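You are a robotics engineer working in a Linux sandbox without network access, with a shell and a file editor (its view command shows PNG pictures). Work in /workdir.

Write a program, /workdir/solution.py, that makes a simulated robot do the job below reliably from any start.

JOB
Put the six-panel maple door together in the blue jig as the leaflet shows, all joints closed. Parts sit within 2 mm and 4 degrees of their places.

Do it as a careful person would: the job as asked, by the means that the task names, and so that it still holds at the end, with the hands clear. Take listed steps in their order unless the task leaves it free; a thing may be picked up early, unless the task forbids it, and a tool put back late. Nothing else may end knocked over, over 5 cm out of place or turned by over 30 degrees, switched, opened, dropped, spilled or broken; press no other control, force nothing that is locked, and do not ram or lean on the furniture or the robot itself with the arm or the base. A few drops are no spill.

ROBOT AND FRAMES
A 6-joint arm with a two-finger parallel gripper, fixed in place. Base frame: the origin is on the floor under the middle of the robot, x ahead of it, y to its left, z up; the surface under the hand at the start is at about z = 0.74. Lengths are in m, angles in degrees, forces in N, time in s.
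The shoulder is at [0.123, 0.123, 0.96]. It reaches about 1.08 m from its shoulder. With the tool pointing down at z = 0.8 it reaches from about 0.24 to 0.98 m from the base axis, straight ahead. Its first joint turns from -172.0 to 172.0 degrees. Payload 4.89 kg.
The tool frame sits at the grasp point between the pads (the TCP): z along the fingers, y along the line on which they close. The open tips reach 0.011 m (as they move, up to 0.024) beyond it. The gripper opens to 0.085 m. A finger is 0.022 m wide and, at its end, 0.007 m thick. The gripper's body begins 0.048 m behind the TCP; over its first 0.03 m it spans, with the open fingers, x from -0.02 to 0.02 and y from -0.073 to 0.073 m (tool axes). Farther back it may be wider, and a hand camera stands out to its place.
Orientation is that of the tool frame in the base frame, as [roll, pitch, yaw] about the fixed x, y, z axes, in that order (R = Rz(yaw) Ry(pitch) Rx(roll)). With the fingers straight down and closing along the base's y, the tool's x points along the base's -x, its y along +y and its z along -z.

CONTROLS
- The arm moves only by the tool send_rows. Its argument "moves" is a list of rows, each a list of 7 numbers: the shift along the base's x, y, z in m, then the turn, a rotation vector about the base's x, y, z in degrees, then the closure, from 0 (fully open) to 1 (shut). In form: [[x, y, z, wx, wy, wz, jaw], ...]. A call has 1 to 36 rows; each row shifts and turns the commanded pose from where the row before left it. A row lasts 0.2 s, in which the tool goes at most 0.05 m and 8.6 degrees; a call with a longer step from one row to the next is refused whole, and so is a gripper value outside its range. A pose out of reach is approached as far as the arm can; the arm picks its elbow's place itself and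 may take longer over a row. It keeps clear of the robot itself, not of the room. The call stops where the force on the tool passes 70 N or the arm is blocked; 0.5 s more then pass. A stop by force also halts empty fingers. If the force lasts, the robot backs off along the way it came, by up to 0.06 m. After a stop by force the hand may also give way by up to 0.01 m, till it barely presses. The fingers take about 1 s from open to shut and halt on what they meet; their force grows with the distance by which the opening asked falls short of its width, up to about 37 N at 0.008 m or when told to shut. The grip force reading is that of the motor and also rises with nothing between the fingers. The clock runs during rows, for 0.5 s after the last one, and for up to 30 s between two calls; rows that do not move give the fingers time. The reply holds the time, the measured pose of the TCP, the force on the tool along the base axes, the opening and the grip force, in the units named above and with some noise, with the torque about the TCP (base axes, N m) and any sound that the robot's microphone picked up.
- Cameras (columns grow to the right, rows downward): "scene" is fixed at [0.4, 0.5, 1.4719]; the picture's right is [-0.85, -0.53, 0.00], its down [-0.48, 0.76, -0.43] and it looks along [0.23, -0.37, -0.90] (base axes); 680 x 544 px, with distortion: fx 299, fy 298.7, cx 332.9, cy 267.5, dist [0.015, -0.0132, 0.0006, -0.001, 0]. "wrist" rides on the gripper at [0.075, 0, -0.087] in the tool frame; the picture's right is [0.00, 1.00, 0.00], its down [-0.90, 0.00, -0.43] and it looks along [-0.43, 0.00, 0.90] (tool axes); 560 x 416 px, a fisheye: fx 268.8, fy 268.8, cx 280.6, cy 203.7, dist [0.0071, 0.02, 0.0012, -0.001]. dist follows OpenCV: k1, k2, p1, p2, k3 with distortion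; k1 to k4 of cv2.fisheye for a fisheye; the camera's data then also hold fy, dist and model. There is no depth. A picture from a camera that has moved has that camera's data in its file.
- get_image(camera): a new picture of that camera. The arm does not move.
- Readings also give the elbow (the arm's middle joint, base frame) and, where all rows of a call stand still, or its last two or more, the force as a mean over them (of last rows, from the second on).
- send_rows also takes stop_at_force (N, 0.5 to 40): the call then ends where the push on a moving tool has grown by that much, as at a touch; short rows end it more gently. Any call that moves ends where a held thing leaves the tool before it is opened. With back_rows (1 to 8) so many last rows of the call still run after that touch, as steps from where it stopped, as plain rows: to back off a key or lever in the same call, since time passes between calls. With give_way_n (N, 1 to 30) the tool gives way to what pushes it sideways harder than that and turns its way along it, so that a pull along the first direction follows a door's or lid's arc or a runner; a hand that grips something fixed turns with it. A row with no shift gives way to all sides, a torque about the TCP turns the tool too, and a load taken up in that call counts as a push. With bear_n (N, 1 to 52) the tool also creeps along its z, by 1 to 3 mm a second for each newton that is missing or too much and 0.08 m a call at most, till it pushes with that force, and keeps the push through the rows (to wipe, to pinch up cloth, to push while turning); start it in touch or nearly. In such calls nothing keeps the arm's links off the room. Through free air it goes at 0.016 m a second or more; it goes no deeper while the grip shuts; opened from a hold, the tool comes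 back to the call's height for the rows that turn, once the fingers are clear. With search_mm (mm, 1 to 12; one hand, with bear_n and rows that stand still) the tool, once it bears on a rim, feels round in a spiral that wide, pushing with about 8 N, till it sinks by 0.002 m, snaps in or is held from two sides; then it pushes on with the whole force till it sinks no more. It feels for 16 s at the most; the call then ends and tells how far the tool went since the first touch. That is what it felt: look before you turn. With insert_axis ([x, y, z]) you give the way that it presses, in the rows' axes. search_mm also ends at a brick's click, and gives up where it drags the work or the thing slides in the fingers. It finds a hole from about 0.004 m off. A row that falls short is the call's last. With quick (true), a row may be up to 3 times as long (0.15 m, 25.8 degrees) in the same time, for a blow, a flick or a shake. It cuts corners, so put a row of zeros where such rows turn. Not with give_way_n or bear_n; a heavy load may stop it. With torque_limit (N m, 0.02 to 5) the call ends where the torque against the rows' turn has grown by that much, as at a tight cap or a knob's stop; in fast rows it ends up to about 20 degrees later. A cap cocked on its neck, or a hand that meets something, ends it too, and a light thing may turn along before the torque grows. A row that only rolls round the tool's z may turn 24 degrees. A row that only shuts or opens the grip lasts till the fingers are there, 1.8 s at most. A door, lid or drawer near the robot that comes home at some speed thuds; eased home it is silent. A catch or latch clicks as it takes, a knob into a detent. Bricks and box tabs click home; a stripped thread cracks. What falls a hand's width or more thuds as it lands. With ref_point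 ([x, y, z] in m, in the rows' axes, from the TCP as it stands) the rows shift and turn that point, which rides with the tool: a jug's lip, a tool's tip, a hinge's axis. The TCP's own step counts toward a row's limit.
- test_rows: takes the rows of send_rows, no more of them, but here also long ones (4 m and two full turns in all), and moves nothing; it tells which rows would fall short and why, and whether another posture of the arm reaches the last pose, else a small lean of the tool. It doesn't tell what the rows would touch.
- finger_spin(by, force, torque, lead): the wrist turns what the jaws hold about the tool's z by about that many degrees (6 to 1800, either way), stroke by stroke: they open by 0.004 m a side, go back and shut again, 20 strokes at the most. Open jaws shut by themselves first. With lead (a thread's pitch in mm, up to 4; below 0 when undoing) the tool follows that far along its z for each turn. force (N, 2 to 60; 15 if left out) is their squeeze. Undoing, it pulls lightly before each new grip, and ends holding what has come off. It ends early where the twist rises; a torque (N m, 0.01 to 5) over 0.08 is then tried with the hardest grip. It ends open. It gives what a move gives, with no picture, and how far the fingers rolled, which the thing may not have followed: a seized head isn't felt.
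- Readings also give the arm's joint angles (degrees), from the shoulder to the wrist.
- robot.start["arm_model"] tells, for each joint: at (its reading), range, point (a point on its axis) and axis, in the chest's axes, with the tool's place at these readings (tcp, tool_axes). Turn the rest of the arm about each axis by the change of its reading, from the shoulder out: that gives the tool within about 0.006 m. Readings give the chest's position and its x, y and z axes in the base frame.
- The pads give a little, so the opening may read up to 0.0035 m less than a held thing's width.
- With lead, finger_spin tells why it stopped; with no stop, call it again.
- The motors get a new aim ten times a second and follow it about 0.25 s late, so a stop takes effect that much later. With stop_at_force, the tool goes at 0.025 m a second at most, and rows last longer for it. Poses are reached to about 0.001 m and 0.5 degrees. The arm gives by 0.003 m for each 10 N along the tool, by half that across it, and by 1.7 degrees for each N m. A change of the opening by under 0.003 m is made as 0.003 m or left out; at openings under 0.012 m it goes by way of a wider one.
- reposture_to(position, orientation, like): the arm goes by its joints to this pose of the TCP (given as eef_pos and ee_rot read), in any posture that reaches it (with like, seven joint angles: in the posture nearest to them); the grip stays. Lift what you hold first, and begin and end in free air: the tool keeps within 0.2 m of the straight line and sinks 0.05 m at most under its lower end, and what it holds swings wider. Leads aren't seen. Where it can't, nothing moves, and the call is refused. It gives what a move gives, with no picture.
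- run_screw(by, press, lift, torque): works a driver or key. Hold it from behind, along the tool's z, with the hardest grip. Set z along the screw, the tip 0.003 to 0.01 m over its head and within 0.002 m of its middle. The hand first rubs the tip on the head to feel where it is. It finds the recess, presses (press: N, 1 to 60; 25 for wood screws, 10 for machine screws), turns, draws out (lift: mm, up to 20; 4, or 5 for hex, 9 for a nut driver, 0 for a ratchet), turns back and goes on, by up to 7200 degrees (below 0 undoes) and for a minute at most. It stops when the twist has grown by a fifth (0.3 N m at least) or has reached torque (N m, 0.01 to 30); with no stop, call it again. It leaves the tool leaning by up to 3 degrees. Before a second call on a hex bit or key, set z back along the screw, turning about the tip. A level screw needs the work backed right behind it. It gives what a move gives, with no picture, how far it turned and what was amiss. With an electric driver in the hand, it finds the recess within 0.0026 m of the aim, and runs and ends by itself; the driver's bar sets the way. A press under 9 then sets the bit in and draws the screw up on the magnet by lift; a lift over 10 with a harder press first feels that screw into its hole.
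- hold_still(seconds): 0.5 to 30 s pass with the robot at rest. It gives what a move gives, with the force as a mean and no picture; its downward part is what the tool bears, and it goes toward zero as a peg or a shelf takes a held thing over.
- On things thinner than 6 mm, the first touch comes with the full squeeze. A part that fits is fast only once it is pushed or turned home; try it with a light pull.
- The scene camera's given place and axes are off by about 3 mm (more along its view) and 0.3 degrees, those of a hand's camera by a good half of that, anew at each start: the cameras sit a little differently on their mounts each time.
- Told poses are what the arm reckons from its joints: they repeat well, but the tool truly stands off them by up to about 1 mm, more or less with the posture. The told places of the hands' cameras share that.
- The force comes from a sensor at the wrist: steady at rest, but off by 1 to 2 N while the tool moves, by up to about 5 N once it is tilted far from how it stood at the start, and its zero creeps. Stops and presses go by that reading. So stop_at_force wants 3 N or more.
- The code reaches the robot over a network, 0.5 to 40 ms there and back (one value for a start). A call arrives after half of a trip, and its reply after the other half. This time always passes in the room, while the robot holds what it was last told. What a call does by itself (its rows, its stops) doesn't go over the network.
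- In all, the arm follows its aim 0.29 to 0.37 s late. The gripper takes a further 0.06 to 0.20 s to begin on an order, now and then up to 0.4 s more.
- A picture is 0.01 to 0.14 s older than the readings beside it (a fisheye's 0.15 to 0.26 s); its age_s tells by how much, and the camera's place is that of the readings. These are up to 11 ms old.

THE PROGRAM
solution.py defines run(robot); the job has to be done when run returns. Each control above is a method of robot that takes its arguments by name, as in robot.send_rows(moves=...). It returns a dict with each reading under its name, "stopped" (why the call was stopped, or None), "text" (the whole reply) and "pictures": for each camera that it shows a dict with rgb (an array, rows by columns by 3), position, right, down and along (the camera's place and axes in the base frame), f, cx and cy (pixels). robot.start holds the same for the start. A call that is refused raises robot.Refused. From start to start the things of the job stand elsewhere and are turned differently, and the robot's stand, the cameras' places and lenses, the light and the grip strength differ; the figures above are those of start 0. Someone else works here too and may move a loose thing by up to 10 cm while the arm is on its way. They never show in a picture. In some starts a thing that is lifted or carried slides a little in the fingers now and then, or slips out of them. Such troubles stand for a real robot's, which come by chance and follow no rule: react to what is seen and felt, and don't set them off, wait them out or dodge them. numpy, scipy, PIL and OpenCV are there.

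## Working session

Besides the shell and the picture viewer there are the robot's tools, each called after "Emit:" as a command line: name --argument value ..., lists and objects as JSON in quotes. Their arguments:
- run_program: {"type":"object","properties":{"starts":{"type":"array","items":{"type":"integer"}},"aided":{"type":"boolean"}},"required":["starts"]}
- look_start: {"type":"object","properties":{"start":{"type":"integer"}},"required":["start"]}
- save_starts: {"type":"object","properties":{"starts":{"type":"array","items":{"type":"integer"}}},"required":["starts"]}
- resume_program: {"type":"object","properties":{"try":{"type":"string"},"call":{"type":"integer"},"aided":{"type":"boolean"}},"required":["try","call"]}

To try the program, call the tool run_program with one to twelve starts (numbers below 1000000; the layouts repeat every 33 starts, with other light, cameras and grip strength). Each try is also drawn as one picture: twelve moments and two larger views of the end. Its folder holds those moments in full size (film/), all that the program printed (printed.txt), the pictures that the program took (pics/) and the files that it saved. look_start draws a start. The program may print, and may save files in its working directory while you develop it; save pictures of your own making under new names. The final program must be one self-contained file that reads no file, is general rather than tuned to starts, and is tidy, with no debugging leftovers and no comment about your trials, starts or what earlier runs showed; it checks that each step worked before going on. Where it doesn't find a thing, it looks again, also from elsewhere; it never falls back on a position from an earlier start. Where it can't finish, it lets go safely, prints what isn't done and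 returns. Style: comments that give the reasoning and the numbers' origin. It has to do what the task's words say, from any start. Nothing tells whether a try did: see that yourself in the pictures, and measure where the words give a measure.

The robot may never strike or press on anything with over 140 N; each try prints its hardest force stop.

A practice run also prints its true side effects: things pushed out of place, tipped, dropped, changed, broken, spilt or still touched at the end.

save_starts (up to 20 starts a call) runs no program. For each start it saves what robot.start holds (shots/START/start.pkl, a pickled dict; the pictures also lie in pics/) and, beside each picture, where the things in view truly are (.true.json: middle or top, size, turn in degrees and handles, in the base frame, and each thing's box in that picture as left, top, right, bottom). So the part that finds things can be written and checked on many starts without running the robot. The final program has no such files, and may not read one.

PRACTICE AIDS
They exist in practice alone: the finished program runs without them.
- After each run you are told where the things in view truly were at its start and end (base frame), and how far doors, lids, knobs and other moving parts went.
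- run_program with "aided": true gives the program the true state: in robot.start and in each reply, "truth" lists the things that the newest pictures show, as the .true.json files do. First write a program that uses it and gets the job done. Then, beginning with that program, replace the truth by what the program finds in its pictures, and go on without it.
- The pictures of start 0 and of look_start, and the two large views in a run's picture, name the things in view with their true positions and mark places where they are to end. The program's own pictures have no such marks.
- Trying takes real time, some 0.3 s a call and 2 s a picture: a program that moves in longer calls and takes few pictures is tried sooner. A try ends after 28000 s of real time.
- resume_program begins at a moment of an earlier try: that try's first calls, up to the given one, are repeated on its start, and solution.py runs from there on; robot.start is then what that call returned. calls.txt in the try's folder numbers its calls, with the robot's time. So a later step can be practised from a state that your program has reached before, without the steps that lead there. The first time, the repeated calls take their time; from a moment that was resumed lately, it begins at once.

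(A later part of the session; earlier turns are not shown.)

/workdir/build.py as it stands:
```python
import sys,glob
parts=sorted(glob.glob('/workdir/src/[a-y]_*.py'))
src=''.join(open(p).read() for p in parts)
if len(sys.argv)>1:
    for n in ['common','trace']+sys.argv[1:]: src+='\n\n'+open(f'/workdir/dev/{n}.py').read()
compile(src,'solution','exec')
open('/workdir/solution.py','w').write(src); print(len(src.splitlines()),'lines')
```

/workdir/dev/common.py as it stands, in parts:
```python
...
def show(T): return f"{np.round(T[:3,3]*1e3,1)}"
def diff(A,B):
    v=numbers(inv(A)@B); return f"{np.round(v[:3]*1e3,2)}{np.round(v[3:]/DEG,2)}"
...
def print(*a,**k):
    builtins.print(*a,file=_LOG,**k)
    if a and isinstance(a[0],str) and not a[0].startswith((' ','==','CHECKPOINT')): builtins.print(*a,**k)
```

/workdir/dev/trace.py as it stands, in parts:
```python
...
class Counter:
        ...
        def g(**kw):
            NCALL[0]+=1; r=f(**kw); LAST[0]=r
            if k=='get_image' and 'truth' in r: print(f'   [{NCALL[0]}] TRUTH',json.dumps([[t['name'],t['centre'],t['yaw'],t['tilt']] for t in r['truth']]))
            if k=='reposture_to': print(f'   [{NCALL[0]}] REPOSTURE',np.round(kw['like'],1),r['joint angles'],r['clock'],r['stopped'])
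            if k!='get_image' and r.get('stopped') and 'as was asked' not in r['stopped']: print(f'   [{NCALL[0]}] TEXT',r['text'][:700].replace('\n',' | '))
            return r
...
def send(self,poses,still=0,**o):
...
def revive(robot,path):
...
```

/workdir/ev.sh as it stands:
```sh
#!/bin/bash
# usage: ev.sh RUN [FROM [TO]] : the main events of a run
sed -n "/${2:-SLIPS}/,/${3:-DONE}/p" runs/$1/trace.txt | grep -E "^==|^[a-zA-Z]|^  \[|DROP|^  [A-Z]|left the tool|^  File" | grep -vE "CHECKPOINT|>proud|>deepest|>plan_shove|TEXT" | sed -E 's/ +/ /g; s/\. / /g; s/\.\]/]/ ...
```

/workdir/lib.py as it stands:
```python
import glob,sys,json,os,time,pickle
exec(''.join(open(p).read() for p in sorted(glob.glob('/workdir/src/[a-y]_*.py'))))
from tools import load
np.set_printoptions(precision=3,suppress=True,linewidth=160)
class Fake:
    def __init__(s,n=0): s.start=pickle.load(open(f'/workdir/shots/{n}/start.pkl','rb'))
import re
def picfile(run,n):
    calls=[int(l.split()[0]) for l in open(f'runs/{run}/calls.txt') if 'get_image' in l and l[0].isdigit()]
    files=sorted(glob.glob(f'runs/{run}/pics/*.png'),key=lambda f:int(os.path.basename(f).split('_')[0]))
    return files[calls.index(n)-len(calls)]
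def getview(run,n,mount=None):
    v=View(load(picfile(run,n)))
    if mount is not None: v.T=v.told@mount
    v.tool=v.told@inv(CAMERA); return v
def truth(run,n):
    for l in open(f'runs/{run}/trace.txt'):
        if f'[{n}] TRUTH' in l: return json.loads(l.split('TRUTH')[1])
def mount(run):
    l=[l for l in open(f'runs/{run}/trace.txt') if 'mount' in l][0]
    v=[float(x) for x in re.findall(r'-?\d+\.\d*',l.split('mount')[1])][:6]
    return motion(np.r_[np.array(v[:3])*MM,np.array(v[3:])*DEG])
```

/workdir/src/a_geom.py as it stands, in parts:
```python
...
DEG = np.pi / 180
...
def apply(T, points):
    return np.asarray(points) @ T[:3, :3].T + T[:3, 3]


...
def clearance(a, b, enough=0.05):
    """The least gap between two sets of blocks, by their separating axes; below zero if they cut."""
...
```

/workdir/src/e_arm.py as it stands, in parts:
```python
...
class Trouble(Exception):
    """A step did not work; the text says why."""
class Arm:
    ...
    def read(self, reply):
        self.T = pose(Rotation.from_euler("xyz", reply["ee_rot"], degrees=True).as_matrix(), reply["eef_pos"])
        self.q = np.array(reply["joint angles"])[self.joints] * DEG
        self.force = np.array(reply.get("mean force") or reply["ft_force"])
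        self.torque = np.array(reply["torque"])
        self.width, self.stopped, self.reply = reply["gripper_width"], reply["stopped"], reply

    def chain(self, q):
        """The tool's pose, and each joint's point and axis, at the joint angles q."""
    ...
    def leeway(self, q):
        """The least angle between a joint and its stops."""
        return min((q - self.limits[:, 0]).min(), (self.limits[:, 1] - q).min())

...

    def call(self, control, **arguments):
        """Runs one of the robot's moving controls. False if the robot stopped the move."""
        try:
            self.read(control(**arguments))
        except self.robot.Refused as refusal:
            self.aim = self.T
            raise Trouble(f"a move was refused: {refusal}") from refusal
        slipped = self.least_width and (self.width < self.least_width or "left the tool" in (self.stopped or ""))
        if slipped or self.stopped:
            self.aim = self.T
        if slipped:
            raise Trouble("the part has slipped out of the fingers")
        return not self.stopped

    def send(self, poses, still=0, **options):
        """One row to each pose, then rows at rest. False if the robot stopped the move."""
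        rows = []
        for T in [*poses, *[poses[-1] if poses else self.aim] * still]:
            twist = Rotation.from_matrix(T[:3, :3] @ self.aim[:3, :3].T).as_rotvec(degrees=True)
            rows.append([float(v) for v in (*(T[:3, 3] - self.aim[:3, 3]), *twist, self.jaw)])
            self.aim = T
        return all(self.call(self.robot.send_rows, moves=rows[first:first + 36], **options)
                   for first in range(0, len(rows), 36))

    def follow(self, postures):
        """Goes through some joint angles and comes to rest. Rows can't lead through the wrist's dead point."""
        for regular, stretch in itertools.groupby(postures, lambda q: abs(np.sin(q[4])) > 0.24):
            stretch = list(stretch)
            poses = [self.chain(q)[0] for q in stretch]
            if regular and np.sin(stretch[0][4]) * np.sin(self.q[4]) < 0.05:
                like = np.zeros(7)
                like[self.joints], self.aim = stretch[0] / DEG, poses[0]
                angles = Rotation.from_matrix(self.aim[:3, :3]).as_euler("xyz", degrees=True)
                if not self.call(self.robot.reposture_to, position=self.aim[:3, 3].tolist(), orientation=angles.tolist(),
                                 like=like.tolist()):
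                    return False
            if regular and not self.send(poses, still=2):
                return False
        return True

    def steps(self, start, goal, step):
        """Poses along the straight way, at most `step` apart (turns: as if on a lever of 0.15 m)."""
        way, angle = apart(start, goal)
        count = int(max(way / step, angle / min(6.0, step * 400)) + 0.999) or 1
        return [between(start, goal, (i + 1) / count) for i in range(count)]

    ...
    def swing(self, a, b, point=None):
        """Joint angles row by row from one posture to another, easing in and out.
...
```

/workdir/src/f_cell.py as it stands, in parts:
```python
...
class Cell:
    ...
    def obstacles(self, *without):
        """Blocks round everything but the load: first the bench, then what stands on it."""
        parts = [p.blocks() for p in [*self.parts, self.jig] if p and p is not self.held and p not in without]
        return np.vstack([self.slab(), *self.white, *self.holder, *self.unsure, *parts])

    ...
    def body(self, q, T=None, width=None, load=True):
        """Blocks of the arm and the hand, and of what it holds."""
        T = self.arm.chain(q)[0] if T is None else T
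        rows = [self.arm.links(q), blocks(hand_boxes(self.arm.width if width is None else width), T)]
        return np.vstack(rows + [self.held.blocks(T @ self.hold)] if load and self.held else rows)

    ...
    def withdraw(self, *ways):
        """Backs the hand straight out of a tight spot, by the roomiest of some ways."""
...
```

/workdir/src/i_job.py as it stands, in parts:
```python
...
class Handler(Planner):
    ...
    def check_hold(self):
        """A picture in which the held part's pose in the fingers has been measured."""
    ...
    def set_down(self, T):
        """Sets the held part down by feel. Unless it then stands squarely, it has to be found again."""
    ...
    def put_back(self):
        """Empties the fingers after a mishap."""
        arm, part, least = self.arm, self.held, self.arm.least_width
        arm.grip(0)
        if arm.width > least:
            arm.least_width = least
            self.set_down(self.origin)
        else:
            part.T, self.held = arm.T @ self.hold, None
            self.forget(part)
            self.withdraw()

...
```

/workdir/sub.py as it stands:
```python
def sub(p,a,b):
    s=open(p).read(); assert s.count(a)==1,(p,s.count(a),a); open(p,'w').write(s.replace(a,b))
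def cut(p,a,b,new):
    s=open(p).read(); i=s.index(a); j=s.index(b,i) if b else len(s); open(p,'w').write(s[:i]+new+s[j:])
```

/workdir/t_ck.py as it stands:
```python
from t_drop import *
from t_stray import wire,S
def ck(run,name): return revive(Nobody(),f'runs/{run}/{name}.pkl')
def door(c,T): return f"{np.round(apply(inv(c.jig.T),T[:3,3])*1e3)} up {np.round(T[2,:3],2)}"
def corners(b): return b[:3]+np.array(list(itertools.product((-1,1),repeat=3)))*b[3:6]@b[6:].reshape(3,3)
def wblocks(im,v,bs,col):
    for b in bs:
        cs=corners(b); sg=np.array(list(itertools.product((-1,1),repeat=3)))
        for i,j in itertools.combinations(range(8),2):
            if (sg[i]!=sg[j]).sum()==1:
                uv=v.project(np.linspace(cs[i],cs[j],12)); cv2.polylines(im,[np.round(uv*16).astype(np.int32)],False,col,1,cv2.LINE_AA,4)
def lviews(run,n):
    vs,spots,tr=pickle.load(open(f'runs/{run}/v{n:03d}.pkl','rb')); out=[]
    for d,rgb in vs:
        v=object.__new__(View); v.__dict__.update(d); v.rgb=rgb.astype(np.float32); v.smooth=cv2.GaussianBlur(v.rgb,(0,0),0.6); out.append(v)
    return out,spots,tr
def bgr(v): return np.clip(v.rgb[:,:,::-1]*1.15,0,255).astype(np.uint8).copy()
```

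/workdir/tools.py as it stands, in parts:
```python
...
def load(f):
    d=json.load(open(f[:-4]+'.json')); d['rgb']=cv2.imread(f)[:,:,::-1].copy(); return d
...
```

```bash
cd /workdir && sed -n 615,632p runs/028_start101/trace.txt | cut -c1-200; sed -n 340,425p runs/028_start102/trace.txt | grep -v "fit \|TRUTH" | cut -c1-200; sed -n 348,362p runs/028_start101/calls.txt; sed -n 240,252p runs/028_start102/calls.txt; cat t_drop.py | head -40
```

```text
CHECKPOINT c8 call 350 clock 798.9
== 8 muntin
  [350] >pick muntin [-200.  125.   10.] up [0. 1. 0.] cost 4.8 open 48 tool z [-0.  0. -1.] y [0.48 0.88 0.  ]
   [351] pick<pick8<put_in err [-0.  -0.4 -0.5] F [-1.8  0.   0.6] Tq [ 0.05 -0.23  0.24] w 48.0  
   [353] TRUTH [["maple stile", [0.79, 0.25, 0.774], -90.0, 0], ["maple stile", [0.559, 0.229, 0.762], -86.0, 180], ["end rail", [0.79, 0.467, 0.877], -90.0, 180], ["middle rail", [0.79, 0.322, 0.877]
   [353] fit rest_fit<confirm<verify<pick muntin [-0.05 -0.41 -0.65][-0.   -0.45  0.  ] sup 1.00 n 92 sc 0.86 sig [0.1 0.2 0.1][0.  0.1 0. ]
   [354] pick<pick8<put_in err [-0.1 -0.4  0.2] F [-0.7  0.1  0.1] Tq [-0.11 -0.14  0.01] w 48.0  
   [355] TRUTH [["maple stile", [0.79, 0.25, 0.774], -90.0, 0], ["maple stile", [0.559, 0.229, 0.762], -86.0, 180], ["end rail", [0.79, 0.467, 0.877], -90.0, 180], ["middle rail", [0.79, 0.322, 0.877]
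   [355] fit rest_fit<confirm<verify<pick muntin [-0.43 -0.6  -0.15][-0.   -0.02  0.01] sup 0.81 n 84 sc 0.76 sig [0.1 0.2 0. ][0.  0.1 0. ]
   [355] fit rest_fit<confirm<verify<pick muntin [-0.43 -0.6  -0.15][-0.   -0.02  0.01] sup 0.81 n 84 sc 0.76 sig [0.1 0.2 0. ][0.  0.1 0. ]
   [356] pick<pick8<put_in err [-0.4  0.4 -0.6] F [ 0.  -0.2 -0.1] Tq [ 0.01 -0.02  0.02] w 48.0  
   [357] pick<pick8<put_in err [-0.4  0.4 -0.5] F [-0.2 -0.2 -0. ] Tq [ 0.01 -0.04  0.02] w 30.0  
   [358] carry<carry<pick<pick8 err [-0.4  0.4  0. ] part [-199.9  124.1   70.1] F [-0.6  0.1 -0.1] Tq [ 0.   -0.13 -0.  ] w 30.0  
a move was refused: it found no way there; nothing moved; trying again
   [361] put_back<keep_at<go_on<f err [0. 0. 0.] part [ 70.2 192.4 251.6] F [-1.7  0.2  1.4] Tq [-0.05  0.22 -0.02] w 30.0  
  [361] >set_down [-200.  124.   10.] up [-0.  1.  0.]
   [363] TRUTH [["maple stile", [0.79, 0.25, 0.774], -90.0, 0], ["maple stile", [0.559, 0.229, 0.762], -86.0, 180], ["end rail", [0.79, 0.467, 0.877], -90.0, 180], ["middle rail", [0.79, 0.322, 0.877]
   [363] held truth-mine (door) [-0.5  0.6  0.4] -119.0 90
   [200] HOLD stile change [  0.72   0.4  -19.02][ 0.16  2.17 -0.08] after [0.1 0.  0.9]
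   [201] set_down<put_back<keep_at err [-0.3  0.  -0. ] part [-0.7 -8.2 72.4] F [-0.6  0.  -2.5] Tq [ 0.18 -0.12  0.04] w 19.1  
   [202] set_down<put_back<keep_at err [ 0.2 -0.2  1.3] part [-0.3 -8.4 54.8] F [-0.7 -0.7 -0.3] Tq [0.11 0.03 0.08] w 19.1  
   [203] let_go<lg8<set_down err [ 0.2 -0.2  0.1] part [-0.3 -8.4 53.6] F [-0.8  0.  -0.6] Tq [ 0.13 -0.15  0.07] w 22.7  
   [204] withdraw<let_go<lg8<set_down err [-0.7  0.3  0.4] F [ 0.5 -0.5 -0.5] Tq [ 0.06 -0.06 -0.08] w 22.7  
  [204] >forget stile [-0. -8. 57.] up [ 0.   -0.87  0.5 ]
  [204] >search_door [-0. -8. 57.]
   [206] REPOSTURE [10.2 38.9  0.  72.1 66.  17.4 42.4] [10.1, 38.8, 0.0, 72.3, 66.3, 17.2, 42.6] 506.9 None
CHECKPOINT l218 call 218 clock 532.0
  [218] LOCATE ['stile'] 5 views at [-0. -2. 63.] -> stile [-1. -5. 47.] up [-0.   -1.   -0.02]  err [ 0.6 -0.7  0.7] tilt 90 35s
  [220] >pick stile [-1. -4. 47.] up [-0.   -1.   -0.01] cost 3.0 open 63 tool z [-0.   -0.01 -1.  ] y [-0.    1.   -0.01]
   [223] pick<pick8<put_in err [0.2 0.4 0.5] F [ 0.1 -0.   0. ] Tq [-0.   -0.02 -0.  ] w 62.3  
   [227] pick<pick8<put_in err [-0.7  0.4 -0.7] F [0.1 0.  0.1] Tq [ 0.03 -0.05  0.01] w 62.3  
   [229] pick<pick8<put_in err [-0.   0.6 -1.2] F [-0.2  0.   0. ] Tq [ 0.01 -0.07  0.03] w 62.3  
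   [230] pick<pick8<put_in err [-0.   0.6 -1.1] F [-0.6  0.3  0.2] Tq [ 0.07 -0.14  0.01] w 44.6  
   [231] carry<carry<pick<pick8 err [-0.1  1.  -1.2] part [ -1.1  -3.7 107.8] F [ 0.3  0.1 -2.1] Tq [0.01 0.03 0.  ] w 44.6  
  [231] >regrip 
  [231] >set_down [ 0.  0. 47.] up [ 0. -1. -0.]
   [234] held truth-mine (door) [ 0.8  0.5 -0.9] 90.0 89
   [234] HOLD stile change [-0.07  0.55  0.21][ 0.07 -0.05  0.24] after [ 0.9  0.3 -0.4]
   [235] set_down<regrip err [-0.6  0.5  0.2] part [-0.7  0.5 62.7] F [-0.2 -0.2 -2. ] Tq [ 0.01 -0.04  0.03] w 44.6  
   [236] set_down<regrip err [0.1 0.5 4.2] part [ 0.2  0.5 47.7] F [ 0.1 -0.2 -1.3] Tq [ 0.04 -0.04  0.03] w 44.6 stopped in row 11: the force on the tool changed by as much as was asked; the commande
   [237] let_go<lg8<set_down err [-0.  -0.1 -0. ] part [ 0.2  0.4 47.7] F [ 0.3 -0.2  0.1] Tq [0.02 0.02 0.01] w 58.3  
   [238] withdraw<let_go<lg8<set_down err [-0.3 -0.2  0.2] F [-0.5 -0.2  0.5] Tq [-0.   -0.09 -0.02] w 58.3  
  [238] >pick stile [ 0.  0. 47.] up [ 0. -1. -0.] cost 0.0 open 70 tool z [-0.   -0.87 -0.5 ] y [-0.    0.5  -0.87]
   [241] pick<pick8<regrip err [-0.6  0.1 -0.6] F [-0.7  0.2  0.4] Tq [-0.04 -0.17 -0.  ] w 70.6  
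   [243] REPOSTURE [ 11.5  36.4   0.   76.1  44.4 -19.   58.8] [11.5, 36.4, 0.0, 76.0, 44.6, -18.9, 59.2] 606.8 None
   [246] pick<pick8<regrip err [-0.5  0.3  0.1] F [-0.3 -0.7  0.1] Tq [ 0.16 -0.1   0.05] w 70.6  
   [248] pick<pick8<regrip err [-0.6 -0.1 -0.3] F [-0.6 -0.7  0.2] Tq [ 0.15 -0.12  0.03] w 70.6  
   [249] pick<pick8<regrip err [-0.8 -1.   0.5] F [-0.3 -1.4  0.8] Tq [-0.02 -0.08 -0.  ] w 19.4  
   [250] carry<carry<pick<pick8 err [-0.1  0.6 -0.3] part [  0.6  -6.5 117.5] F [-0.4 -0.3 -2.4] Tq [ 0.17 -0.1   0.03] w 19.1  
a move was refused: it found no way there; nothing moved; trying again
   [253] put_back<keep_at<go_on<f err [ 0.1 -0.  -0. ] part [267.7  64.6 346. ] F [ 0.7  0.3 -2.8] Tq [ 0.09 -0.13 -0.12] w 19.1  
  [253] >set_down [-0. -8. 58.] up [ 0.   -0.87  0.49]
   [255] held truth-mine (door) [  1.1 -10.9  -6.9] 90.0 61
   [255] OFF maple stile [0.81, 0.25, 0.852] 90.0 61 [11.  1. -7.]
348 797.6 s send_rows
349 798.9 s send_rows
350 799.0 s get_image
351 801.2 s send_rows
352 806.6 s send_rows
353 806.7 s get_image
354 808.0 s send_rows
355 808.0 s get_image
356 810.6 s send_rows
357 812.1 s send_rows
358 814.4 s send_rows
359 819.3 s send_rows
360 820.2 s send_rows
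361 824.4 s send_rows
362 824.4 s get_image
240 606.8 s reposture_to
241 613.2 s send_rows
242 613.2 s get_image
243 614.5 s send_rows
244 614.5 s get_image
245 617.0 s send_rows
246 619.0 s send_rows
247 621.2 s send_rows
248 626.5 s send_rows
249 627.4 s send_rows
250 632.0 s send_rows
251 632.0 s get_image
252 634.3 s send_rows
from lib import *
exec(open('dev/common.py').read().split('import builtins')[0])
_src=open('dev/trace.py').read(); exec(_src[_src.index('def revive'):_src.index('def begin')]); NCALL=[0]; CELL=[None]
Counter=lambda r:r
class Nobody: start={}
def mask_hand(v,width):
    hand = np.zeros(v.valid.shape, np.uint8)
    for points in hand_outline(width):
        cv2.fillConvexPoly(hand, cv2.convexHull(v.project(apply(v.tool, points)).astype(np.int32)), 1)
    v.valid[cv2.dilate(hand, np.ones((9, 9))) > 0] = 0
def drops(pat='runs/024_*/e?.pkl'):
    for f in sorted(glob.glob(pat)):
        run=f.split('/')[1]; k=f[-5]; e=pickle.load(open(f,'rb'))
        c=revive(Nobody(),f'runs/{run}/d{k}.pkl'); vs=[]
        for n in e['views']:
            try: v=getview(run,n,c.mount)
            except ValueError: continue
            mask_hand(v,0.0); vs.append(v)
        yield run[9:]+'_'+k,c,e,vs
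if __name__=='__main__':
    for name,c,e,vs in drops():
        for i,v in enumerate(vs): cv2.imwrite(f'view/d_{name}_{i}.png',v.rgb.astype(np.uint8)[:,:,::-1])
        print(name,e['shape'],len(vs),end='; ')
```

```bash
cd /workdir && cat > dev/x1.py <<'EOF'
def run(robot):
    c=revive(robot,'/workdir/runs/028_start101/c8.pkl'); a=c.arm; a.jaw=1.0; a.aim=a.T; VERB[0]=0
    print('start q',a.q/DEG,show(a.T))
    def rep(tag,q,like=True):
        T=a.chain(q)[0]; l=np.zeros(7); l[a.joints]=q/DEG
        kw=dict(position=T[:3,3].tolist(),orientation=Rotation.from_matrix(T[:3,:3]).as_euler('xyz',degrees=True).tolist())
        if like: kw['like']=l.tolist()
        try:
            r=robot.reposture_to(**kw); a.read(r); a.aim=T
            print(tag,'OK',q/DEG,'->',a.q/DEG,r['clock'],r['stopped'],a.width); return True
        except robot.Refused as e:
            print(tag,'REFUSED',q/DEG,e); return False
    q0=a.q.copy()
    def back():
        if not rep(' back',q0): print('cannot go back')
    rep('same',q0)
    q=q0.copy(); q[4]*=1.5
    if rep('same side',q): back()
    for f in (-1,-1.5,-2.5,-4):
        for d4,d6 in ((0,0),(-20,0),(20,0),(0,30)):
            q=q0.copy(); q[4]*=f; q[3]+=d4*DEG; q[5]+=d6*DEG
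            if rep(f'flip {f} {d4} {d6}',q): back()
EOF
python3 build.py x1
```

```text
2266 lines
```

Emit:
resume_program --try "028_start101" --call 359 --aided true

```text
start 101: the program ran to its end; ended at 836 s after 23 calls; force stops 0; side effects: frame muntin is still touched; picture: runs/029_start101/film.png
truly, at the start (base frame, m): maple stile middle [0.653, 0.191, 0.762], turned -91.0 degrees; maple stile middle [0.559, 0.229, 0.762], turned -86.0 degrees; end rail middle [0.556, 0.701, 0.749], turned 4.0 degrees; middle rail middle [0.646, 0.65, 0.749], turned 10.0 degrees; middle rail middle [0.75, 0.648, 0.749], turned 5.0 degrees; end rail middle [0.847, 0.685, 0.749], turned -9.0 degrees; door panel middle [0.565, -0.12, 0.79], turned -98.0 degrees; door panel middle [0.605, -0.125, 0.79], turned -98.0 degrees; door panel middle [0.645, -0.13, 0.79], turned -98.0 degrees; door panel middle [0.684, -0.135, 0.79], turned -98.0 degrees; door panel middle [0.724, -0.141, 0.79], turned -98.0 degrees; door panel middle [0.763, -0.146, 0.79], turned -98.0 degrees; maple muntin middle [0.625, -0.294, 0.755], turned 59.0 degrees; maple muntin middle [0.846, -0.251, 0.755], turned 171.0 degrees; maple muntin middle [1.074, 0.141, 0.755], turned 150.0 degrees
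truly, at the end (base frame, m): maple stile middle [0.79, 0.25, 0.774], turned -90.0 degrees; maple stile middle [0.559, 0.229, 0.762], turned -86.0 degrees; end rail middle [0.79, 0.467, 0.877], turned -90.0 degrees; middle rail middle [0.79, 0.322, 0.877], turned 90.0 degrees; middle rail middle [0.79, 0.178, 0.877], turned 90.0 degrees; end rail middle [0.79, 0.032, 0.877], turned 89.0 degrees; door panel middle [0.565, -0.12, 0.79], turned -98.0 degrees; door panel middle [0.605, -0.125, 0.79], turned -98.0 degrees; door panel middle [0.645, -0.13, 0.79], turned -98.0 degrees; door panel middle [0.79, 0.394, 0.829], turned -90.0 degrees; door panel middle [0.79, 0.25, 0.829], turned -90.0 degrees; door panel middle [0.79, 0.104, 0.829], turned -90.0 degrees; maple muntin middle [0.625, -0.294, 0.755], turned 59.0 degrees; maple muntin middle [0.846, -0.251, 0.755], turned 171.0 degrees; maple muntin middle [0.597, 0.321, 0.991], turned -162.0 degrees
start q [ -6.4  21.5 105.5  90.6  19.4 -77.2] [599.2 304.  995.6]
same OK [ -6.4  21.5 105.5  90.6  19.4 -77.2] -> [ -6.4  21.5 105.5  90.7  19.4 -77.2] 820.2 None 0.03
same side OK [ -6.4  21.5 105.5  90.6  29.1 -77.2] -> [ -6.4  21.5 105.7  91.   29.  -76.9] 821.3 None 0.03
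flip -1 0 0 OK [ -6.4  21.5 105.5  90.6 -19.4 -77.2] -> [ -6.4  21.5 105.5  90.7 -19.4 -76.9] 824.1 None 0.03
flip -1 -20 0 REFUSED [ -6.4  21.5 105.5  70.6 -19.4 -77.2] it found no way there; nothing moved
flip -1 20 0 OK [ -6.4  21.5 105.5 110.6 -19.4 -77.2] -> [ -6.4  21.3 105.5 110.1 -19.2 -77.3] 827.4 None 0.03
flip -1 0 30 OK [ -6.4  21.5 105.5  90.6 -19.4 -47.2] -> [ -6.4  21.5 105.5  90.5 -19.4 -47.5] 830.7 None 0.03
flip -1.5 0 0 REFUSED [ -6.4  21.5 105.5  90.6 -29.1 -77.2] it found no way there; nothing moved
flip -1.5 -20 0 REFUSED [ -6.4  21.5 105.5  70.6 -29.1 -77.2] it found no way there; nothing moved
flip -1.5 20 0 REFUSED [ -6.4  21.5 105.5 110.6 -29.1 -77.2] it found no way there; nothing moved
flip -1.5 0 30 OK [ -6.4  21.5 105.5  90.6 -29.1 -47.2] -> [ -6.4  21.5 105.5  90.3 -29.2 -47.6] 834.3 None 0.03
flip -2.5 0 0 REFUSED [ -6.4  21.5 105.5  90.6 -48.5 -77.2] it found no way there; nothing moved
flip -2.5 -20 0 REFUSED [ -6.4  21.5 105.5  70.6 -48.5 -77.2] it found no way there; nothing moved
flip -2.5 20 0 REFUSED [ -6.4  21.5 105.5 110.6 -48.5 -77.2] it found no way there; nothing moved
flip -2.5 0 30 REFUSED [ -6.4  21.5 105.5  90.6 -48.5 -47.2] it found no way there; nothing moved
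flip -4 0 0 REFUSED [ -6.4  21.5 105.5  90.6 -77.6 -77.2] it found no way there; nothing moved
flip -4 -20 0 REFUSED [ -6.4  21.5 105.5  70.6 -77.6 -77.2] it found no way there; nothing moved
flip -4 20 0 REFUSED [ -6.4  21.5 105.5 110.6 -77.6 -77.2] it found no way there; nothing moved
flip -4 0 30 REFUSED [ -6.4  21.5 105.5  90.6 -77.6 -47.2] it found no way there; nothing moved
```

```bash
cd /workdir && cat > t_rep.py <<'EOF'
from t_ck import *
c=ck('028_start101','c8'); a=c.arm
q0=np.array([-6.4,21.5,105.5,90.6,19.4,-77.2])*DEG
ok={(-1,0,0),(-1,20,0),(-1,0,30),(-1.5,0,30),(1.5,0,0),(1,0,0)}
print(a.limits/DEG)
for f in (1,1.5,-1,-1.5,-2.5,-4):
  for d4,d6 in ((0,0),(-20,0),(20,0),(0,30)):
    if f>0 and (d4 or d6): continue
    q=q0.copy(); q[4]*=f; q[3]+=d4*DEG; q[5]+=d6*DEG
    T=a.chain(q)[0]; b=c.body(q,T,0.03,load=False)
    print((f,d4,d6),'OK ' if (f,d4,d6) in ok else 'ref',T[:3,3]*1e3,'z',T[:3,2],'x',T[:3,0],'gap',round(clearance(b,c.obstacles(),0.3)*1e3),'cam',apply(T,(0.09,0,-0.1))*1e3)
EOF
python3 t_rep.py; python3 -c "
import pickle; s=pickle.load(open('/workdir/shots/0/start.pkl','rb')); print(s['arm_model'])"
```

```text
[[-170.  170.]
 [ -95.  112.]
 [   2.  164.]
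 [ -66.  273.]
 [-170.  170.]
 [-175.  175.]]
(1, 0, 0) OK  [598.9  304.19 995.39] z [-0.09  0.96 -0.27] x [-0.76 -0.24 -0.61] gap 116 cam [539.96 186.55 967.33]
(1.5, 0, 0) OK  [575.02 289.96 965.36] z [-0.19  0.9  -0.39] x [-0.73 -0.4  -0.55] gap 120 cam [528.03 164.36 954.6 ]
(-1, 0, 0) OK  [ 693.72  293.51 1124.8 ] z [0.3  0.92 0.27] x [-0.68  0.4  -0.61] gap 102 cam [ 602.1   238.21 1043.27]
(-1, -20, 0) ref [ 687.88  294.16 1080.62] z [0.38 0.91 0.18] x [-0.85  0.42 -0.32] gap 83 cam [ 573.63  241.4  1033.04]
(-1, 20, 0) OK  [ 684.19  294.58 1168.33] z [0.2  0.93 0.32] x [-0.43  0.37 -0.82] gap 114 cam [ 625.37  235.6  1062.68]
(-1, 0, 30) OK  [ 693.73  293.52 1124.77] z [0.3  0.92 0.27] x [-0.92  0.35 -0.15] gap 101 cam [ 580.43  233.38 1084.19]
(-1.5, 0, 0) ref [ 713.85  274.33 1154.83] z [0.38 0.84 0.39] x [-0.63  0.55 -0.55] gap 107 cam [ 619.01  239.99 1065.8 ]
(-1.5, -20, 0) ref [ 716.89  273.99 1101.27] z [0.5  0.82 0.27] x [-0.77  0.56 -0.29] gap 70 cam [ 597.21  242.43 1048.53]
(-1.5, 20, 0) ref [ 692.79  276.69 1204.12] z [0.23 0.85 0.47] x [-0.4   0.52 -0.75] gap 114 cam [ 633.63  238.35 1089.53]
(-1.5, 0, 30) OK  [ 713.86  274.34 1154.81] z [0.38 0.84 0.39] x [-0.88  0.46 -0.11] gap 107 cam [ 596.08  231.94 1105.51]
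(-2.5, 0, 0) ref [ 745.63  219.32 1205.98] z [0.52 0.61 0.6 ] x [-0.48  0.79 -0.39] gap 119 cam [ 651.16  229.38 1110.72]
(-2.5, -20, 0) ref [ 763.79  217.28 1136.43] z [0.69 0.59 0.41] x [-0.58  0.8  -0.17] gap 76 cam [ 642.64  230.34 1079.41]
(-2.5, 20, 0) ref [ 704.93  223.88 1265.08] z [0.28 0.63 0.72] x [-0.31  0.77 -0.56] gap 114 cam [ 648.52  229.68 1143.08]
(-2.5, 0, 30) ref [ 745.64  219.33 1205.95] z [0.52 0.61 0.6 ] x [-0.77  0.64  0.01] gap 112 cam [ 624.89  215.97 1146.74]
(-4, 0, 0) ref [ 766.04  107.93 1250.31] z [0.6  0.15 0.79] x [-0.19  0.98 -0.04] gap 120 cam [ 688.54  181.27 1168.37]
(-4, -20, 0) ref [ 797.31  104.43 1166.91] z [0.83 0.12 0.54] x [-0.19  0.98  0.07] gap 80 cam [ 697.06  180.32 1119.04]
(-4, 20, 0) ref [ 708.31  114.41 1317.92] z [0.3  0.18 0.94] x [-0.16  0.98 -0.14] gap 114 cam [ 663.76  184.05 1211.79]
(-4, 0, 30) ref [ 766.06  107.95 1250.29] z [0.6  0.15 0.79] x [-0.56  0.78  0.28] gap 120 cam [ 655.98  163.59 1196.56]
{'at': [-27.34, -1.44, 0.0, 108.48, 107.06, 90.0, -27.33], 'range': [[-170.0, 170.0], [-95.0, 112.0], [0.0, 0.0], [2.0, 164.0], [-66.0, 273.0], [-170.0, 170.0], [-175.0, 175.0]], 'point': [[0.06, 0.0, 0.0], [0.1234, 0.1226, 0.0], [0.1234, 0.1226, 0.0], [0.0537, 0.0111, 0.4249], [0.3866, -0.161, 0.31], [0.445, -0.0482, 0.31], [0.5338, -0.0941, 0.21]], 'axis': [[0.0, 0.0, 1.0], [0.4592, 0.8883, 0.0], [0.0, 0.0, 0.0], [0.4592, 0.8883, 0.0], [-0.4592, -0.8883, 0.0], [-0.8883, 0.4592, -0.0004], [0.0004, -0.0002, -1.0]], 'slides': [False, False, False, False, False, False, False], 'tcp': [0.5339, -0.0941, 0.068], 'tool_axes': [[-1.0, 0.0001, -0.0004], [0.0001, 1.0, -0.0002], [0.0004, -0.0002, -1.0]]}
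```

```bash
cd /workdir && cat > dev/x2.py <<'EOF'
def run(robot):
    c=revive(robot,'/workdir/runs/028_start101/c8.pkl'); a=c.arm; a.jaw=1.0; a.aim=a.T; VERB[0]=0
    print('start q',a.q/DEG,show(a.T))
    def rep(tag,q,like=True):
        T=a.chain(q)[0]; l=np.zeros(7); l[a.joints]=q/DEG
        kw=dict(position=T[:3,3].tolist(),orientation=Rotation.from_matrix(T[:3,:3]).as_euler('xyz',degrees=True).tolist())
        if like: kw['like']=l.tolist()
        try:
            r=robot.reposture_to(**kw); a.read(r); a.aim=T
            print(tag,'OK',q/DEG,'->',a.q/DEG,r['clock'],r['stopped'],a.width); return True
        except robot.Refused as e:
            print(tag,'REFUSED',q/DEG,e); return False
    q0=a.q.copy()
    def at(v):
        q=q0.copy(); q[4]=v*DEG; return q
    for k in range(3): 
        if rep('again',at(-29.1)): rep(' back',q0)
    def rows(vs,**o):
        a.aim=a.T
        a.send([a.chain(at(v))[0] for v in vs],still=2,**o)
        print('rows',vs,o,'->',a.q/DEG,a.reply['clock'],a.stopped,'err',diff(a.chain(at(vs[-1]))[0],a.T))
    for vs,o in (([12,4,-4,-12,-19],{}),([12,-12,-19],dict(quick=True)),(list(range(17,-20,-3)),{}),([14,8,0,-8,-14,-19],{})):
        rows(vs,**o)
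        if a.q[4]<0: rows([-v for v in vs],**o)
        if np.abs(a.q-q0).max()>5*DEG: rep(' back',q0)
EOF
python3 build.py x2
```

```text
2269 lines
```

Emit:
resume_program --try "028_start101" --call 359 --aided true

```text
start 101: the program ran to its end; ended at 838 s after 11 calls; force stops 0; side effects: frame muntin is still touched; picture: runs/030_start101/film.png
truly, at the start (base frame, m): maple stile middle [0.653, 0.191, 0.762], turned -91.0 degrees; maple stile middle [0.559, 0.229, 0.762], turned -86.0 degrees; end rail middle [0.556, 0.701, 0.749], turned 4.0 degrees; middle rail middle [0.646, 0.65, 0.749], turned 10.0 degrees; middle rail middle [0.75, 0.648, 0.749], turned 5.0 degrees; end rail middle [0.847, 0.685, 0.749], turned -9.0 degrees; door panel middle [0.565, -0.12, 0.79], turned -98.0 degrees; door panel middle [0.605, -0.125, 0.79], turned -98.0 degrees; door panel middle [0.645, -0.13, 0.79], turned -98.0 degrees; door panel middle [0.684, -0.135, 0.79], turned -98.0 degrees; door panel middle [0.724, -0.141, 0.79], turned -98.0 degrees; door panel middle [0.763, -0.146, 0.79], turned -98.0 degrees; maple muntin middle [0.625, -0.294, 0.755], turned 59.0 degrees; maple muntin middle [0.846, -0.251, 0.755], turned 171.0 degrees; maple muntin middle [1.074, 0.141, 0.755], turned 150.0 degrees
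truly, at the end (base frame, m): maple stile middle [0.79, 0.25, 0.774], turned -90.0 degrees; maple stile middle [0.559, 0.229, 0.762], turned -86.0 degrees; end rail middle [0.79, 0.467, 0.877], turned -90.0 degrees; middle rail middle [0.79, 0.322, 0.877], turned 90.0 degrees; middle rail middle [0.79, 0.178, 0.877], turned 90.0 degrees; end rail middle [0.79, 0.032, 0.877], turned 89.0 degrees; door panel middle [0.565, -0.12, 0.79], turned -98.0 degrees; door panel middle [0.605, -0.125, 0.79], turned -98.0 degrees; door panel middle [0.645, -0.13, 0.79], turned -98.0 degrees; door panel middle [0.79, 0.394, 0.829], turned -90.0 degrees; door panel middle [0.79, 0.25, 0.829], turned -90.0 degrees; door panel middle [0.79, 0.104, 0.829], turned -90.0 degrees; maple muntin middle [0.625, -0.294, 0.755], turned 59.0 degrees; maple muntin middle [0.846, -0.251, 0.755], turned 171.0 degrees; maple muntin middle [0.598, 0.321, 0.992], turned -162.0 degrees
start q [ -6.4  21.5 105.5  90.6  19.4 -77.2] [599.2 304.  995.6]
again REFUSED [ -6.4  21.5 105.5  90.6 -29.1 -77.2] it found no way there; nothing moved
again REFUSED [ -6.4  21.5 105.5  90.6 -29.1 -77.2] it found no way there; nothing moved
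again REFUSED [ -6.4  21.5 105.5  90.6 -29.1 -77.2] it found no way there; nothing moved
rows [12, 4, -4, -12, -19] {} -> [ -6.4  21.3 105.3  89.4 -18.7 -78.2] 821.5 None err [0.04 0.23 0.13][ 0.34  0.22 -0.31]
rows [-12, -4, 4, 12, 19] {} -> [ -6.4  21.6 105.4  90.1  18.8 -77.5] 823.6 None err [-0.19 -0.24  0.06][-0.22 -0.24  0.12]
rows [12, -12, -19] {'quick': True} -> [ -6.9  21.2 103.7  80.    0.5 -85.7] 825.0 None err [ 76.77 -16.63 -18.37][ 4.6  18.68  0.04]
rows [17, 14, 11, 8, 5, 2, -1, -4, -7, -10, -13, -16, -19] {} -> [ -6.4  21.4 105.6  90.7 -19.  -77.2] 830.0 None err [ 0.08  0.58 -0.  ][-0.03 -0.03 -0.08]
rows [-17, -14, -11, -8, -5, -2, 1, 4, 7, 10, 13, 16, 19] {} -> [ -6.4  21.5 105.7  90.8  18.8 -77.2] 833.8 None err [ 0.02 -0.   -0.14][ 0.02 -0.23 -0.09]
rows [14, 8, 0, -8, -14, -19] {} -> [ -6.4  21.5 105.5  90.5 -18.9 -77.2] 836.1 None err [ 0.1  -0.49 -0.33][0.11 0.01 0.04]
rows [-14, -8, 0, 8, 14, 19] {} -> [ -6.4  21.7 105.1  89.8  19.1 -77.8] 838.4 None err [ 0.09 -0.12  0.11][-0.18  0.21 -0.04]
```

```bash
cd /workdir && cat > dev/x3.py <<'EOF'
def run(robot):
    c=revive(robot,'/workdir/runs/028_start101/c8.pkl'); a=c.arm; a.jaw=1.0; a.aim=a.T; VERB[0]=0
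    rng=np.random.default_rng(1); q0=a.q.copy(); things=c.obstacles()
    for k in range(24):
        while True:
            q=q0+rng.uniform(-1,1,6)*np.array([30,15,20,70,0,70])*DEG; q[1]-=10*DEG; q[4]=-np.sign(a.q[4])*rng.uniform(16,100)*DEG
            qs=list(a.swing(a.q,q))
            if min(clearance(c.body(x,load=False),things,0.1) for x in qs)>0.08 and a.leeway(q)>10*DEG: break
        a.aim=a.T; was=a.q.copy(); t=a.reply['clock']
        i=next(i for i,x in enumerate(qs) if x[4]*was[4]<0 and abs(np.sin(x[4]))>0.24)
        a.send([a.chain(x)[0] for x in qs[:i+1]],still=2)
        print('cross',np.round((q-was)/DEG),len(qs),'rows',i+1,'dq',np.round((a.q-qs[i])/DEG,1),round(a.reply['clock']-t-0.2*(i+3),1),a.stopped)
        if np.abs(a.q-qs[i]).max()<15*DEG: a.send([a.chain(x)[0] for x in qs[i:]],still=2)
        else:
            print(a.reply['text'][:600])
            a.aim=a.T; g=a.q.copy(); g[4]=np.sign(g[4])*max(abs(g[4]),20*DEG); a.send([a.chain(x)[0] for x in a.swing(a.q,g)],still=2)
EOF
python3 build.py x3
```

```text
2260 lines
```

Emit:
resume_program --try "028_start101" --call 359 --aided true

```text
start 101: the program ran to its end; ended at 1021 s after 48 calls; force stops 0; side effects: frame muntin is still touched; picture: runs/031_start101/film.png
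truly, at the start (base frame, m): maple stile middle [0.653, 0.191, 0.762], turned -91.0 degrees; maple stile middle [0.559, 0.229, 0.762], turned -86.0 degrees; end rail middle [0.556, 0.701, 0.749], turned 4.0 degrees; middle rail middle [0.646, 0.65, 0.749], turned 10.0 degrees; middle rail middle [0.75, 0.648, 0.749], turned 5.0 degrees; end rail middle [0.847, 0.685, 0.749], turned -9.0 degrees; door panel middle [0.565, -0.12, 0.79], turned -98.0 degrees; door panel middle [0.605, -0.125, 0.79], turned -98.0 degrees; door panel middle [0.645, -0.13, 0.79], turned -98.0 degrees; door panel middle [0.684, -0.135, 0.79], turned -98.0 degrees; door panel middle [0.724, -0.141, 0.79], turned -98.0 degrees; door panel middle [0.763, -0.146, 0.79], turned -98.0 degrees; maple muntin middle [0.625, -0.294, 0.755], turned 59.0 degrees; maple muntin middle [0.846, -0.251, 0.755], turned 171.0 degrees; maple muntin middle [1.074, 0.141, 0.755], turned 150.0 degrees
truly, at the end (base frame, m): maple stile middle [0.79, 0.25, 0.774], turned -90.0 degrees; maple stile middle [0.559, 0.229, 0.762], turned -86.0 degrees; middle rail middle [0.79, 0.322, 0.877], turned 90.0 degrees; middle rail middle [0.79, 0.178, 0.877], turned 90.0 degrees; end rail middle [0.79, 0.032, 0.877], turned 89.0 degrees; door panel middle [0.565, -0.12, 0.79], turned -98.0 degrees; door panel middle [0.605, -0.125, 0.79], turned -98.0 degrees; door panel middle [0.645, -0.13, 0.79], turned -98.0 degrees; door panel middle [0.79, 0.394, 0.829], turned -90.0 degrees; door panel middle [0.79, 0.25, 0.829], turned -90.0 degrees; door panel middle [0.79, 0.104, 0.829], turned -90.0 degrees; maple muntin middle [0.625, -0.294, 0.755], turned 59.0 degrees; maple muntin middle [0.846, -0.251, 0.755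], turned 171.0 degrees; maple muntin middle [0.425, 0.082, 1.058], turned -108.0 degrees; panel holder middle [0.664, -0.133, 0.752], turned -98.0 degrees
cross [   1.    4.  -14.   63. -105.  -11.] 26 rows 10 dq [-0.  -0.4  0.1 -1.3  0.1 -1.3] 0.7 None
cross [ -6. -12.  -5. -27. 168. -13.] 33 rows 19 dq [-0.  -0.   0.2  0.3 -0.  -0. ] 0.7 None
cross [  -7.   -3.    4.  -49. -162.   -9.] 32 rows 19 dq [-0.   0.3  0.1  1.4 -0.2  0.9] 0.7 None
cross [ -1.   1.  34.  78. 119.  39.] 24 rows 17 dq [-0.   0.   0.1  0.1  0.  -0.1] 0.7 None
cross [  38.  -13.  -18.  -70. -127.   14.] 30 rows 14 dq [-0.1  0.1 -0.  -0.1  0.1 -0.3] 0.8 None
cross [-19.   7.  12.   7. 116.  16.] 21 rows 17 dq [-0.  -0.1  0.3  0.8  0.1  0.8] 0.7 None
cross [ 14.  13.  -2. -45. -51. -79.] 12 rows 9 dq [-0.1  0.1 -0.1 -0.3  0.2  0. ] 0.7 None
cross [ -6.   5. -20.   3. 120.  86.] 27 rows 10 dq [-0.  -0.  -0.   0.4  0.1  0.1] 0.7 None
cross [ -34.  -11.   24.   29. -170. -109.] 45 rows 28 dq [ 0.1  0.1 -0.  -0.  -0.1 -0.1] 0.7 None
cross [ 46.  10.  -0.  33. 106. 104.] 35 rows 26 dq [ 0.  -0.  -0.1 -0.2  0.1 -0.1] 0.7 None
cross [  -5.  -23.   -2.  -69. -108.  -63.] 24 rows 12 dq [ 0.1 -0.   0.3 -0.1 -0.4 -0.2] 0.8 None
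cross [-39.  10. -33.  13. 143. -30.] 27 rows 16 dq [-0.   0.   0.   0.  -0.  -0.3] 0.7 None
cross [  12.   10.   26.   24. -153.   74.] 32 rows 17 dq [-0.  -0.1 -0.2 -0.8  0.2 -0.5] 0.7 None
cross [ -2.  -5. -18.  79. 106. -53.] 36 rows 30 dq [ 0.   0.3 -0.   1.8 -0.1  1.4] 0.7 None
cross [  7.   1.  26. -39. -69.  26.] 22 rows 12 dq [ 0.   0.3 -0.2  1.1  0.   0.7] 0.7 None
cross [-21. -12. -22. -58. 145.  18.] 28 rows 13 dq [ 0.   0.1 -0.3 -0.7  0.3 -0.2] 0.7 None
cross [  40.   18.   19.   40. -156.   16.] 31 rows 21 dq [-0.   0.1 -0.1  0.2  0.2  0.3] 0.8 None
cross [-42.  -9. -22. -65.  99.  13.] 18 rows 12 dq [-0.  -0.1  0.1  0.1 -0.1  0.2] 0.7 None
cross [  42.    1.   -2.  117. -128.  -68.] 41 rows 19 dq [ 0.  -0.1  0.1 -1.2 -0.2 -1.1] 0.7 None
cross [-39.   6.   2. -80. 136.  76.] 41 rows 28 dq [-0.  -0.2  0.2  0.5  0.3  0.4] 0.7 None
cross [  51.   -3.   20.   18. -144.  -62.] 28 rows 13 dq [-0.  -0.1 -0.  -0.5 -0.  -0.4] 0.7 None
cross [-28. -18.  -8.  63. 148.  49.] 34 rows 23 dq [ 0.   0.1 -0.2 -0.8 -0.2 -0.6] 0.7 None
cross [ -18.   27.  -19.  -94. -141.  -68.] 35 rows 17 dq [-0.  -0.   0.1  0.1 -0.1  0.3] 0.7 None
cross [ 10. -13.   4. -11. 170.  17.] 34 rows 20 dq [-0.1  0.1 -0.  -0.4 -0.3 -0.6] 0.8 None
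```

```bash
cd /workdir && cat > /tmp/e.py <<'EOF'
from sub import *
cut('src/e_arm.py','    def follow(self, postures):','    def steps(self','''    def follow(self, postures):
        """Goes through some joint angles and comes to rest. False if the robot stopped the move.

        The robot picks the joint angles itself, so they are checked just past the wrist's dead point.
        """
        poses = [self.chain(q)[0] for q in postures]
        past = next((i for i, q in enumerate(postures) if np.sin(q[4]) * np.sign(self.q[4]) < -0.24), 0)
        if past:
            if not self.send(poses[:past + 1], still=2):
                return False
            if np.abs(self.q - postures[past]).max() > 20 * DEG:
                raise Trouble("the wrist has not turned over")
        return self.send(poses[past:], still=2)

''')
cut('src/e_arm.py','    def call(self, control','    def send(self','''    def call(self, rows, **options):
        """Sends up to 36 rows. False if the robot stopped the move."""
        try:
            self.read(self.robot.send_rows(moves=rows, **options))
        except self.robot.Refused as refusal:
            self.aim = self.T
            raise Trouble(f"a move was refused: {refusal}") from refusal
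        slipped = self.least_width and (self.width < self.least_width or "left the tool" in (self.stopped or ""))
        if slipped or self.stopped:
            self.aim = self.T
        if slipped:
            raise Trouble("the part has slipped out of the fingers")
        return not self.stopped

''')
sub('src/e_arm.py','''        return all(self.call(self.robot.send_rows, moves=rows[first:first + 36], **options)
                   for first in range(0, len(rows), 36))''','''        return all(self.call(rows[first:first + 36], **options) for first in range(0, len(rows), 36))''')
sub('src/i_job.py','''            arm.least_width = least
            self.set_down(self.origin)''','''            arm.least_width = least
            self.check_hold()
            self.withdraw(Z)        # its lower end may be in a groove
            self.set_down(self.origin)''')
EOF
PYTHONPATH=. python3 /tmp/e.py; ./ev.sh 028_start106 missing FAILED | head -120
```

```text
== 0 lower stile
 [35] LOCATE ['panel'] 5 views at [-423 150 53] -> panel [-417 151 50] up [-0 0 1] err [0.8 0.7 0.1] tilt 0 16s
 [35] >move_over panel [-417 151 50] up [-0 0 1]
 SLIPS {0: 8.0, 4: 102.4, 10: 3.3}
 [35] >pick panel [-417 151 50] up [-0 0 1] cost 0.0 open 24 tool z [-0 -0 -1] y [-0.03 1 -0 ]
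 [43] >set_down [-300 175 34] up [0 -0.64 0.77]
 [45] DROP panel at [0.4561, -0.0923, 0.9101]
the part has slipped out of the fingers
 [46] >forget panel [-279 262 139] up [-0 -0.64 0.77]
 [47] >search_door [-279 262 139]
 [58] LOCATE ['stile', 'panel'] 5 views at [-295 192 48] -> panel [-294 169 27] up [0.41 0.91 0.01] err [0.3 0.4 0.2] tilt 90 30s
 [68] LOCATE ['stile'] 5 views at [-69 142 39] -> stile [-15 142 23] up [0 0 1] level err [0.8 0.8 1.2] tilt 0 48s
 [68] >move_over panel [-294 168 27] up [0.41 0.91 0 ]
 [68] <move_over False 0s
 [68] >shove panel [-294 168 27] up [0.41 0.91 0 ]
 [68] <plan_shove ('[-297 169 56] up [0.34 0 -0.94]', array([-13., -48., -0]), True) 0s
 [74] >forget panel [-294 168 27] up [0.41 0.91 0 ]
 [74] >search_door [-294 168 27]
 [87] LOCATE ['stile', 'panel'] 5 views at [-301 149 51] -> panel [-304 141 26] up [0.41 0.91 0.01] err [1.1 0.8 -0.2] tilt 90 34s
 [97] LOCATE ['stile'] 5 views at [-85 141 42] -> stile [-14 141 23] up [-0 -0 1] level err [1 0.5 1.2] tilt 0 44s
 [97] >move_over panel [-303 141 26] up [0.41 0.91 0 ]
 [97] <move_over False 0s
 [97] >shove panel [-303 141 26] up [0.41 0.91 0 ]
 [97] <plan_shove None 0s
 [97] >forget panel [-303 141 26] up [0.41 0.91 0 ]
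the hand can't get at a panel
 [97] >search_door [-303 141 26]
 [109] LOCATE ['stile', 'panel'] 5 views at [-302 147 52] -> panel [-304 141 26] up [0.41 0.91 0 ] err [1.2 0.8 -0.2] tilt 90 35s
 [119] LOCATE ['stile'] 5 views at [-93 139 43] -> stile [-14 142 23] up [0 0 1] level err [0.9 0.5 1.2] tilt 0 39s
 [119] >move_over panel [-303 141 26] up [0.41 0.91 0 ]
 [119] <move_over False 0s
 [119] >shove panel [-303 141 26] up [0.41 0.91 0 ]
 [119] <plan_shove None 0s
 [119] >forget panel [-303 141 26] up [0.41 0.91 0 ]
the hand can't get at a panel
 [119] >search_door [-303 141 26]
 [131] LOCATE ['stile', 'panel'] 5 views at [-302 147 52] -> panel [-304 141 26] up [0.41 0.91 -0 ] err [1.3 0.7 -0.2] tilt 90 34s
 [143] LOCATE ['stile'] 5 views at [-89 140 43] -> stile [-14 141 23] up [-0 -0 1] level err [1 0.5 1.2] tilt 0 38s
 [143] >move_over panel [-304 141 26] up [0.41 0.91 -0 ]
 [143] <move_over False 0s
 [143] >shove panel [-304 141 26] up [0.41 0.91 -0 ]
 [143] <plan_shove None 0s
 [143] >forget panel [-304 141 26] up [0.41 0.91 -0 ]
the hand can't get at a panel
 [143] >search_door [-304 141 26]
 [154] LOCATE ['stile', 'panel'] 5 views at [-302 147 52] -> panel [-304 141 26] up [-0.41 -0.91 0 ] err [1.3 0.7 -0.2] tilt 90 33s
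 [164] LOCATE ['stile'] 5 views at [-93 139 43] -> stile [-14 141 23] up [0 0 1] level err [1.1 0.5 1.2] tilt 0 46s
 [164] >move_over panel [-303 141 26] up [-0.41 -0.91 0 ]
 [164] <move_over False 0s
 [164] >shove panel [-303 141 26] up [-0.41 -0.91 0 ]
 [164] <plan_shove None 0s
 [164] >forget panel [-303 141 26] up [-0.41 -0.91 0 ]
the hand can't get at a panel
 [164] >search_door [-303 141 26]
 [176] LOCATE ['stile', 'panel'] 5 views at [-302 147 52] -> panel [-304 141 26] up [0.41 0.91 -0 ] err [1.3 0.6 -0.2] tilt 90 34s
 [186] LOCATE ['stile'] 5 views at [-95 139 43] -> stile [-14 141 23] up [0 0 1] level err [1 0.4 1.2] tilt 0 39s
 [186] >move_over panel [-304 141 26] up [0.41 0.91 -0 ]
 [186] <move_over False 0s
 [186] >shove panel [-304 141 26] up [0.41 0.91 -0 ]
 [186] <plan_shove None 0s
 [186] >forget panel [-304 141 26] up [0.41 0.91 -0 ]
the hand can't get at a panel
 [186] >search_door [-304 141 26]
 [199] LOCATE ['stile', 'panel'] 5 views at [-302 147 52] -> panel [-304 141 26] up [0.41 -0.91 0 ] err [1.2 0.8 -0.2] tilt 90 34s
 [210] LOCATE ['stile'] 5 views at [-90 140 43] -> stile [-14 142 23] up [0 0 1] level err [0.9 0.4 1.2] tilt 0 38s
 [210] >move_over panel [-303 141 26] up [0.41 -0.91 0 ]
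 [210] <move_over False 0s
 [210] >shove panel [-303 141 26] up [0.41 -0.91 0 ]
 [210] <plan_shove None 0s
 [210] >forget panel [-303 141 26] up [0.41 -0.91 0 ]
Traceback (most recent call last):
 File "solution.py", line 2257, in guarded
 File "solution.py", line 2264, in f
 File "solution.py", line 2252, in go_on
 File "solution.py", line 2027, in keep_at
 File "solution.py", line 2012, in put_in
 File "solution.py", line 1996, in prepare
 File "solution.py", line 2230, in wrap
 File "solution.py", line 1767, in shove
FAILED Trouble("the hand can't get at a panel") at call 210
```

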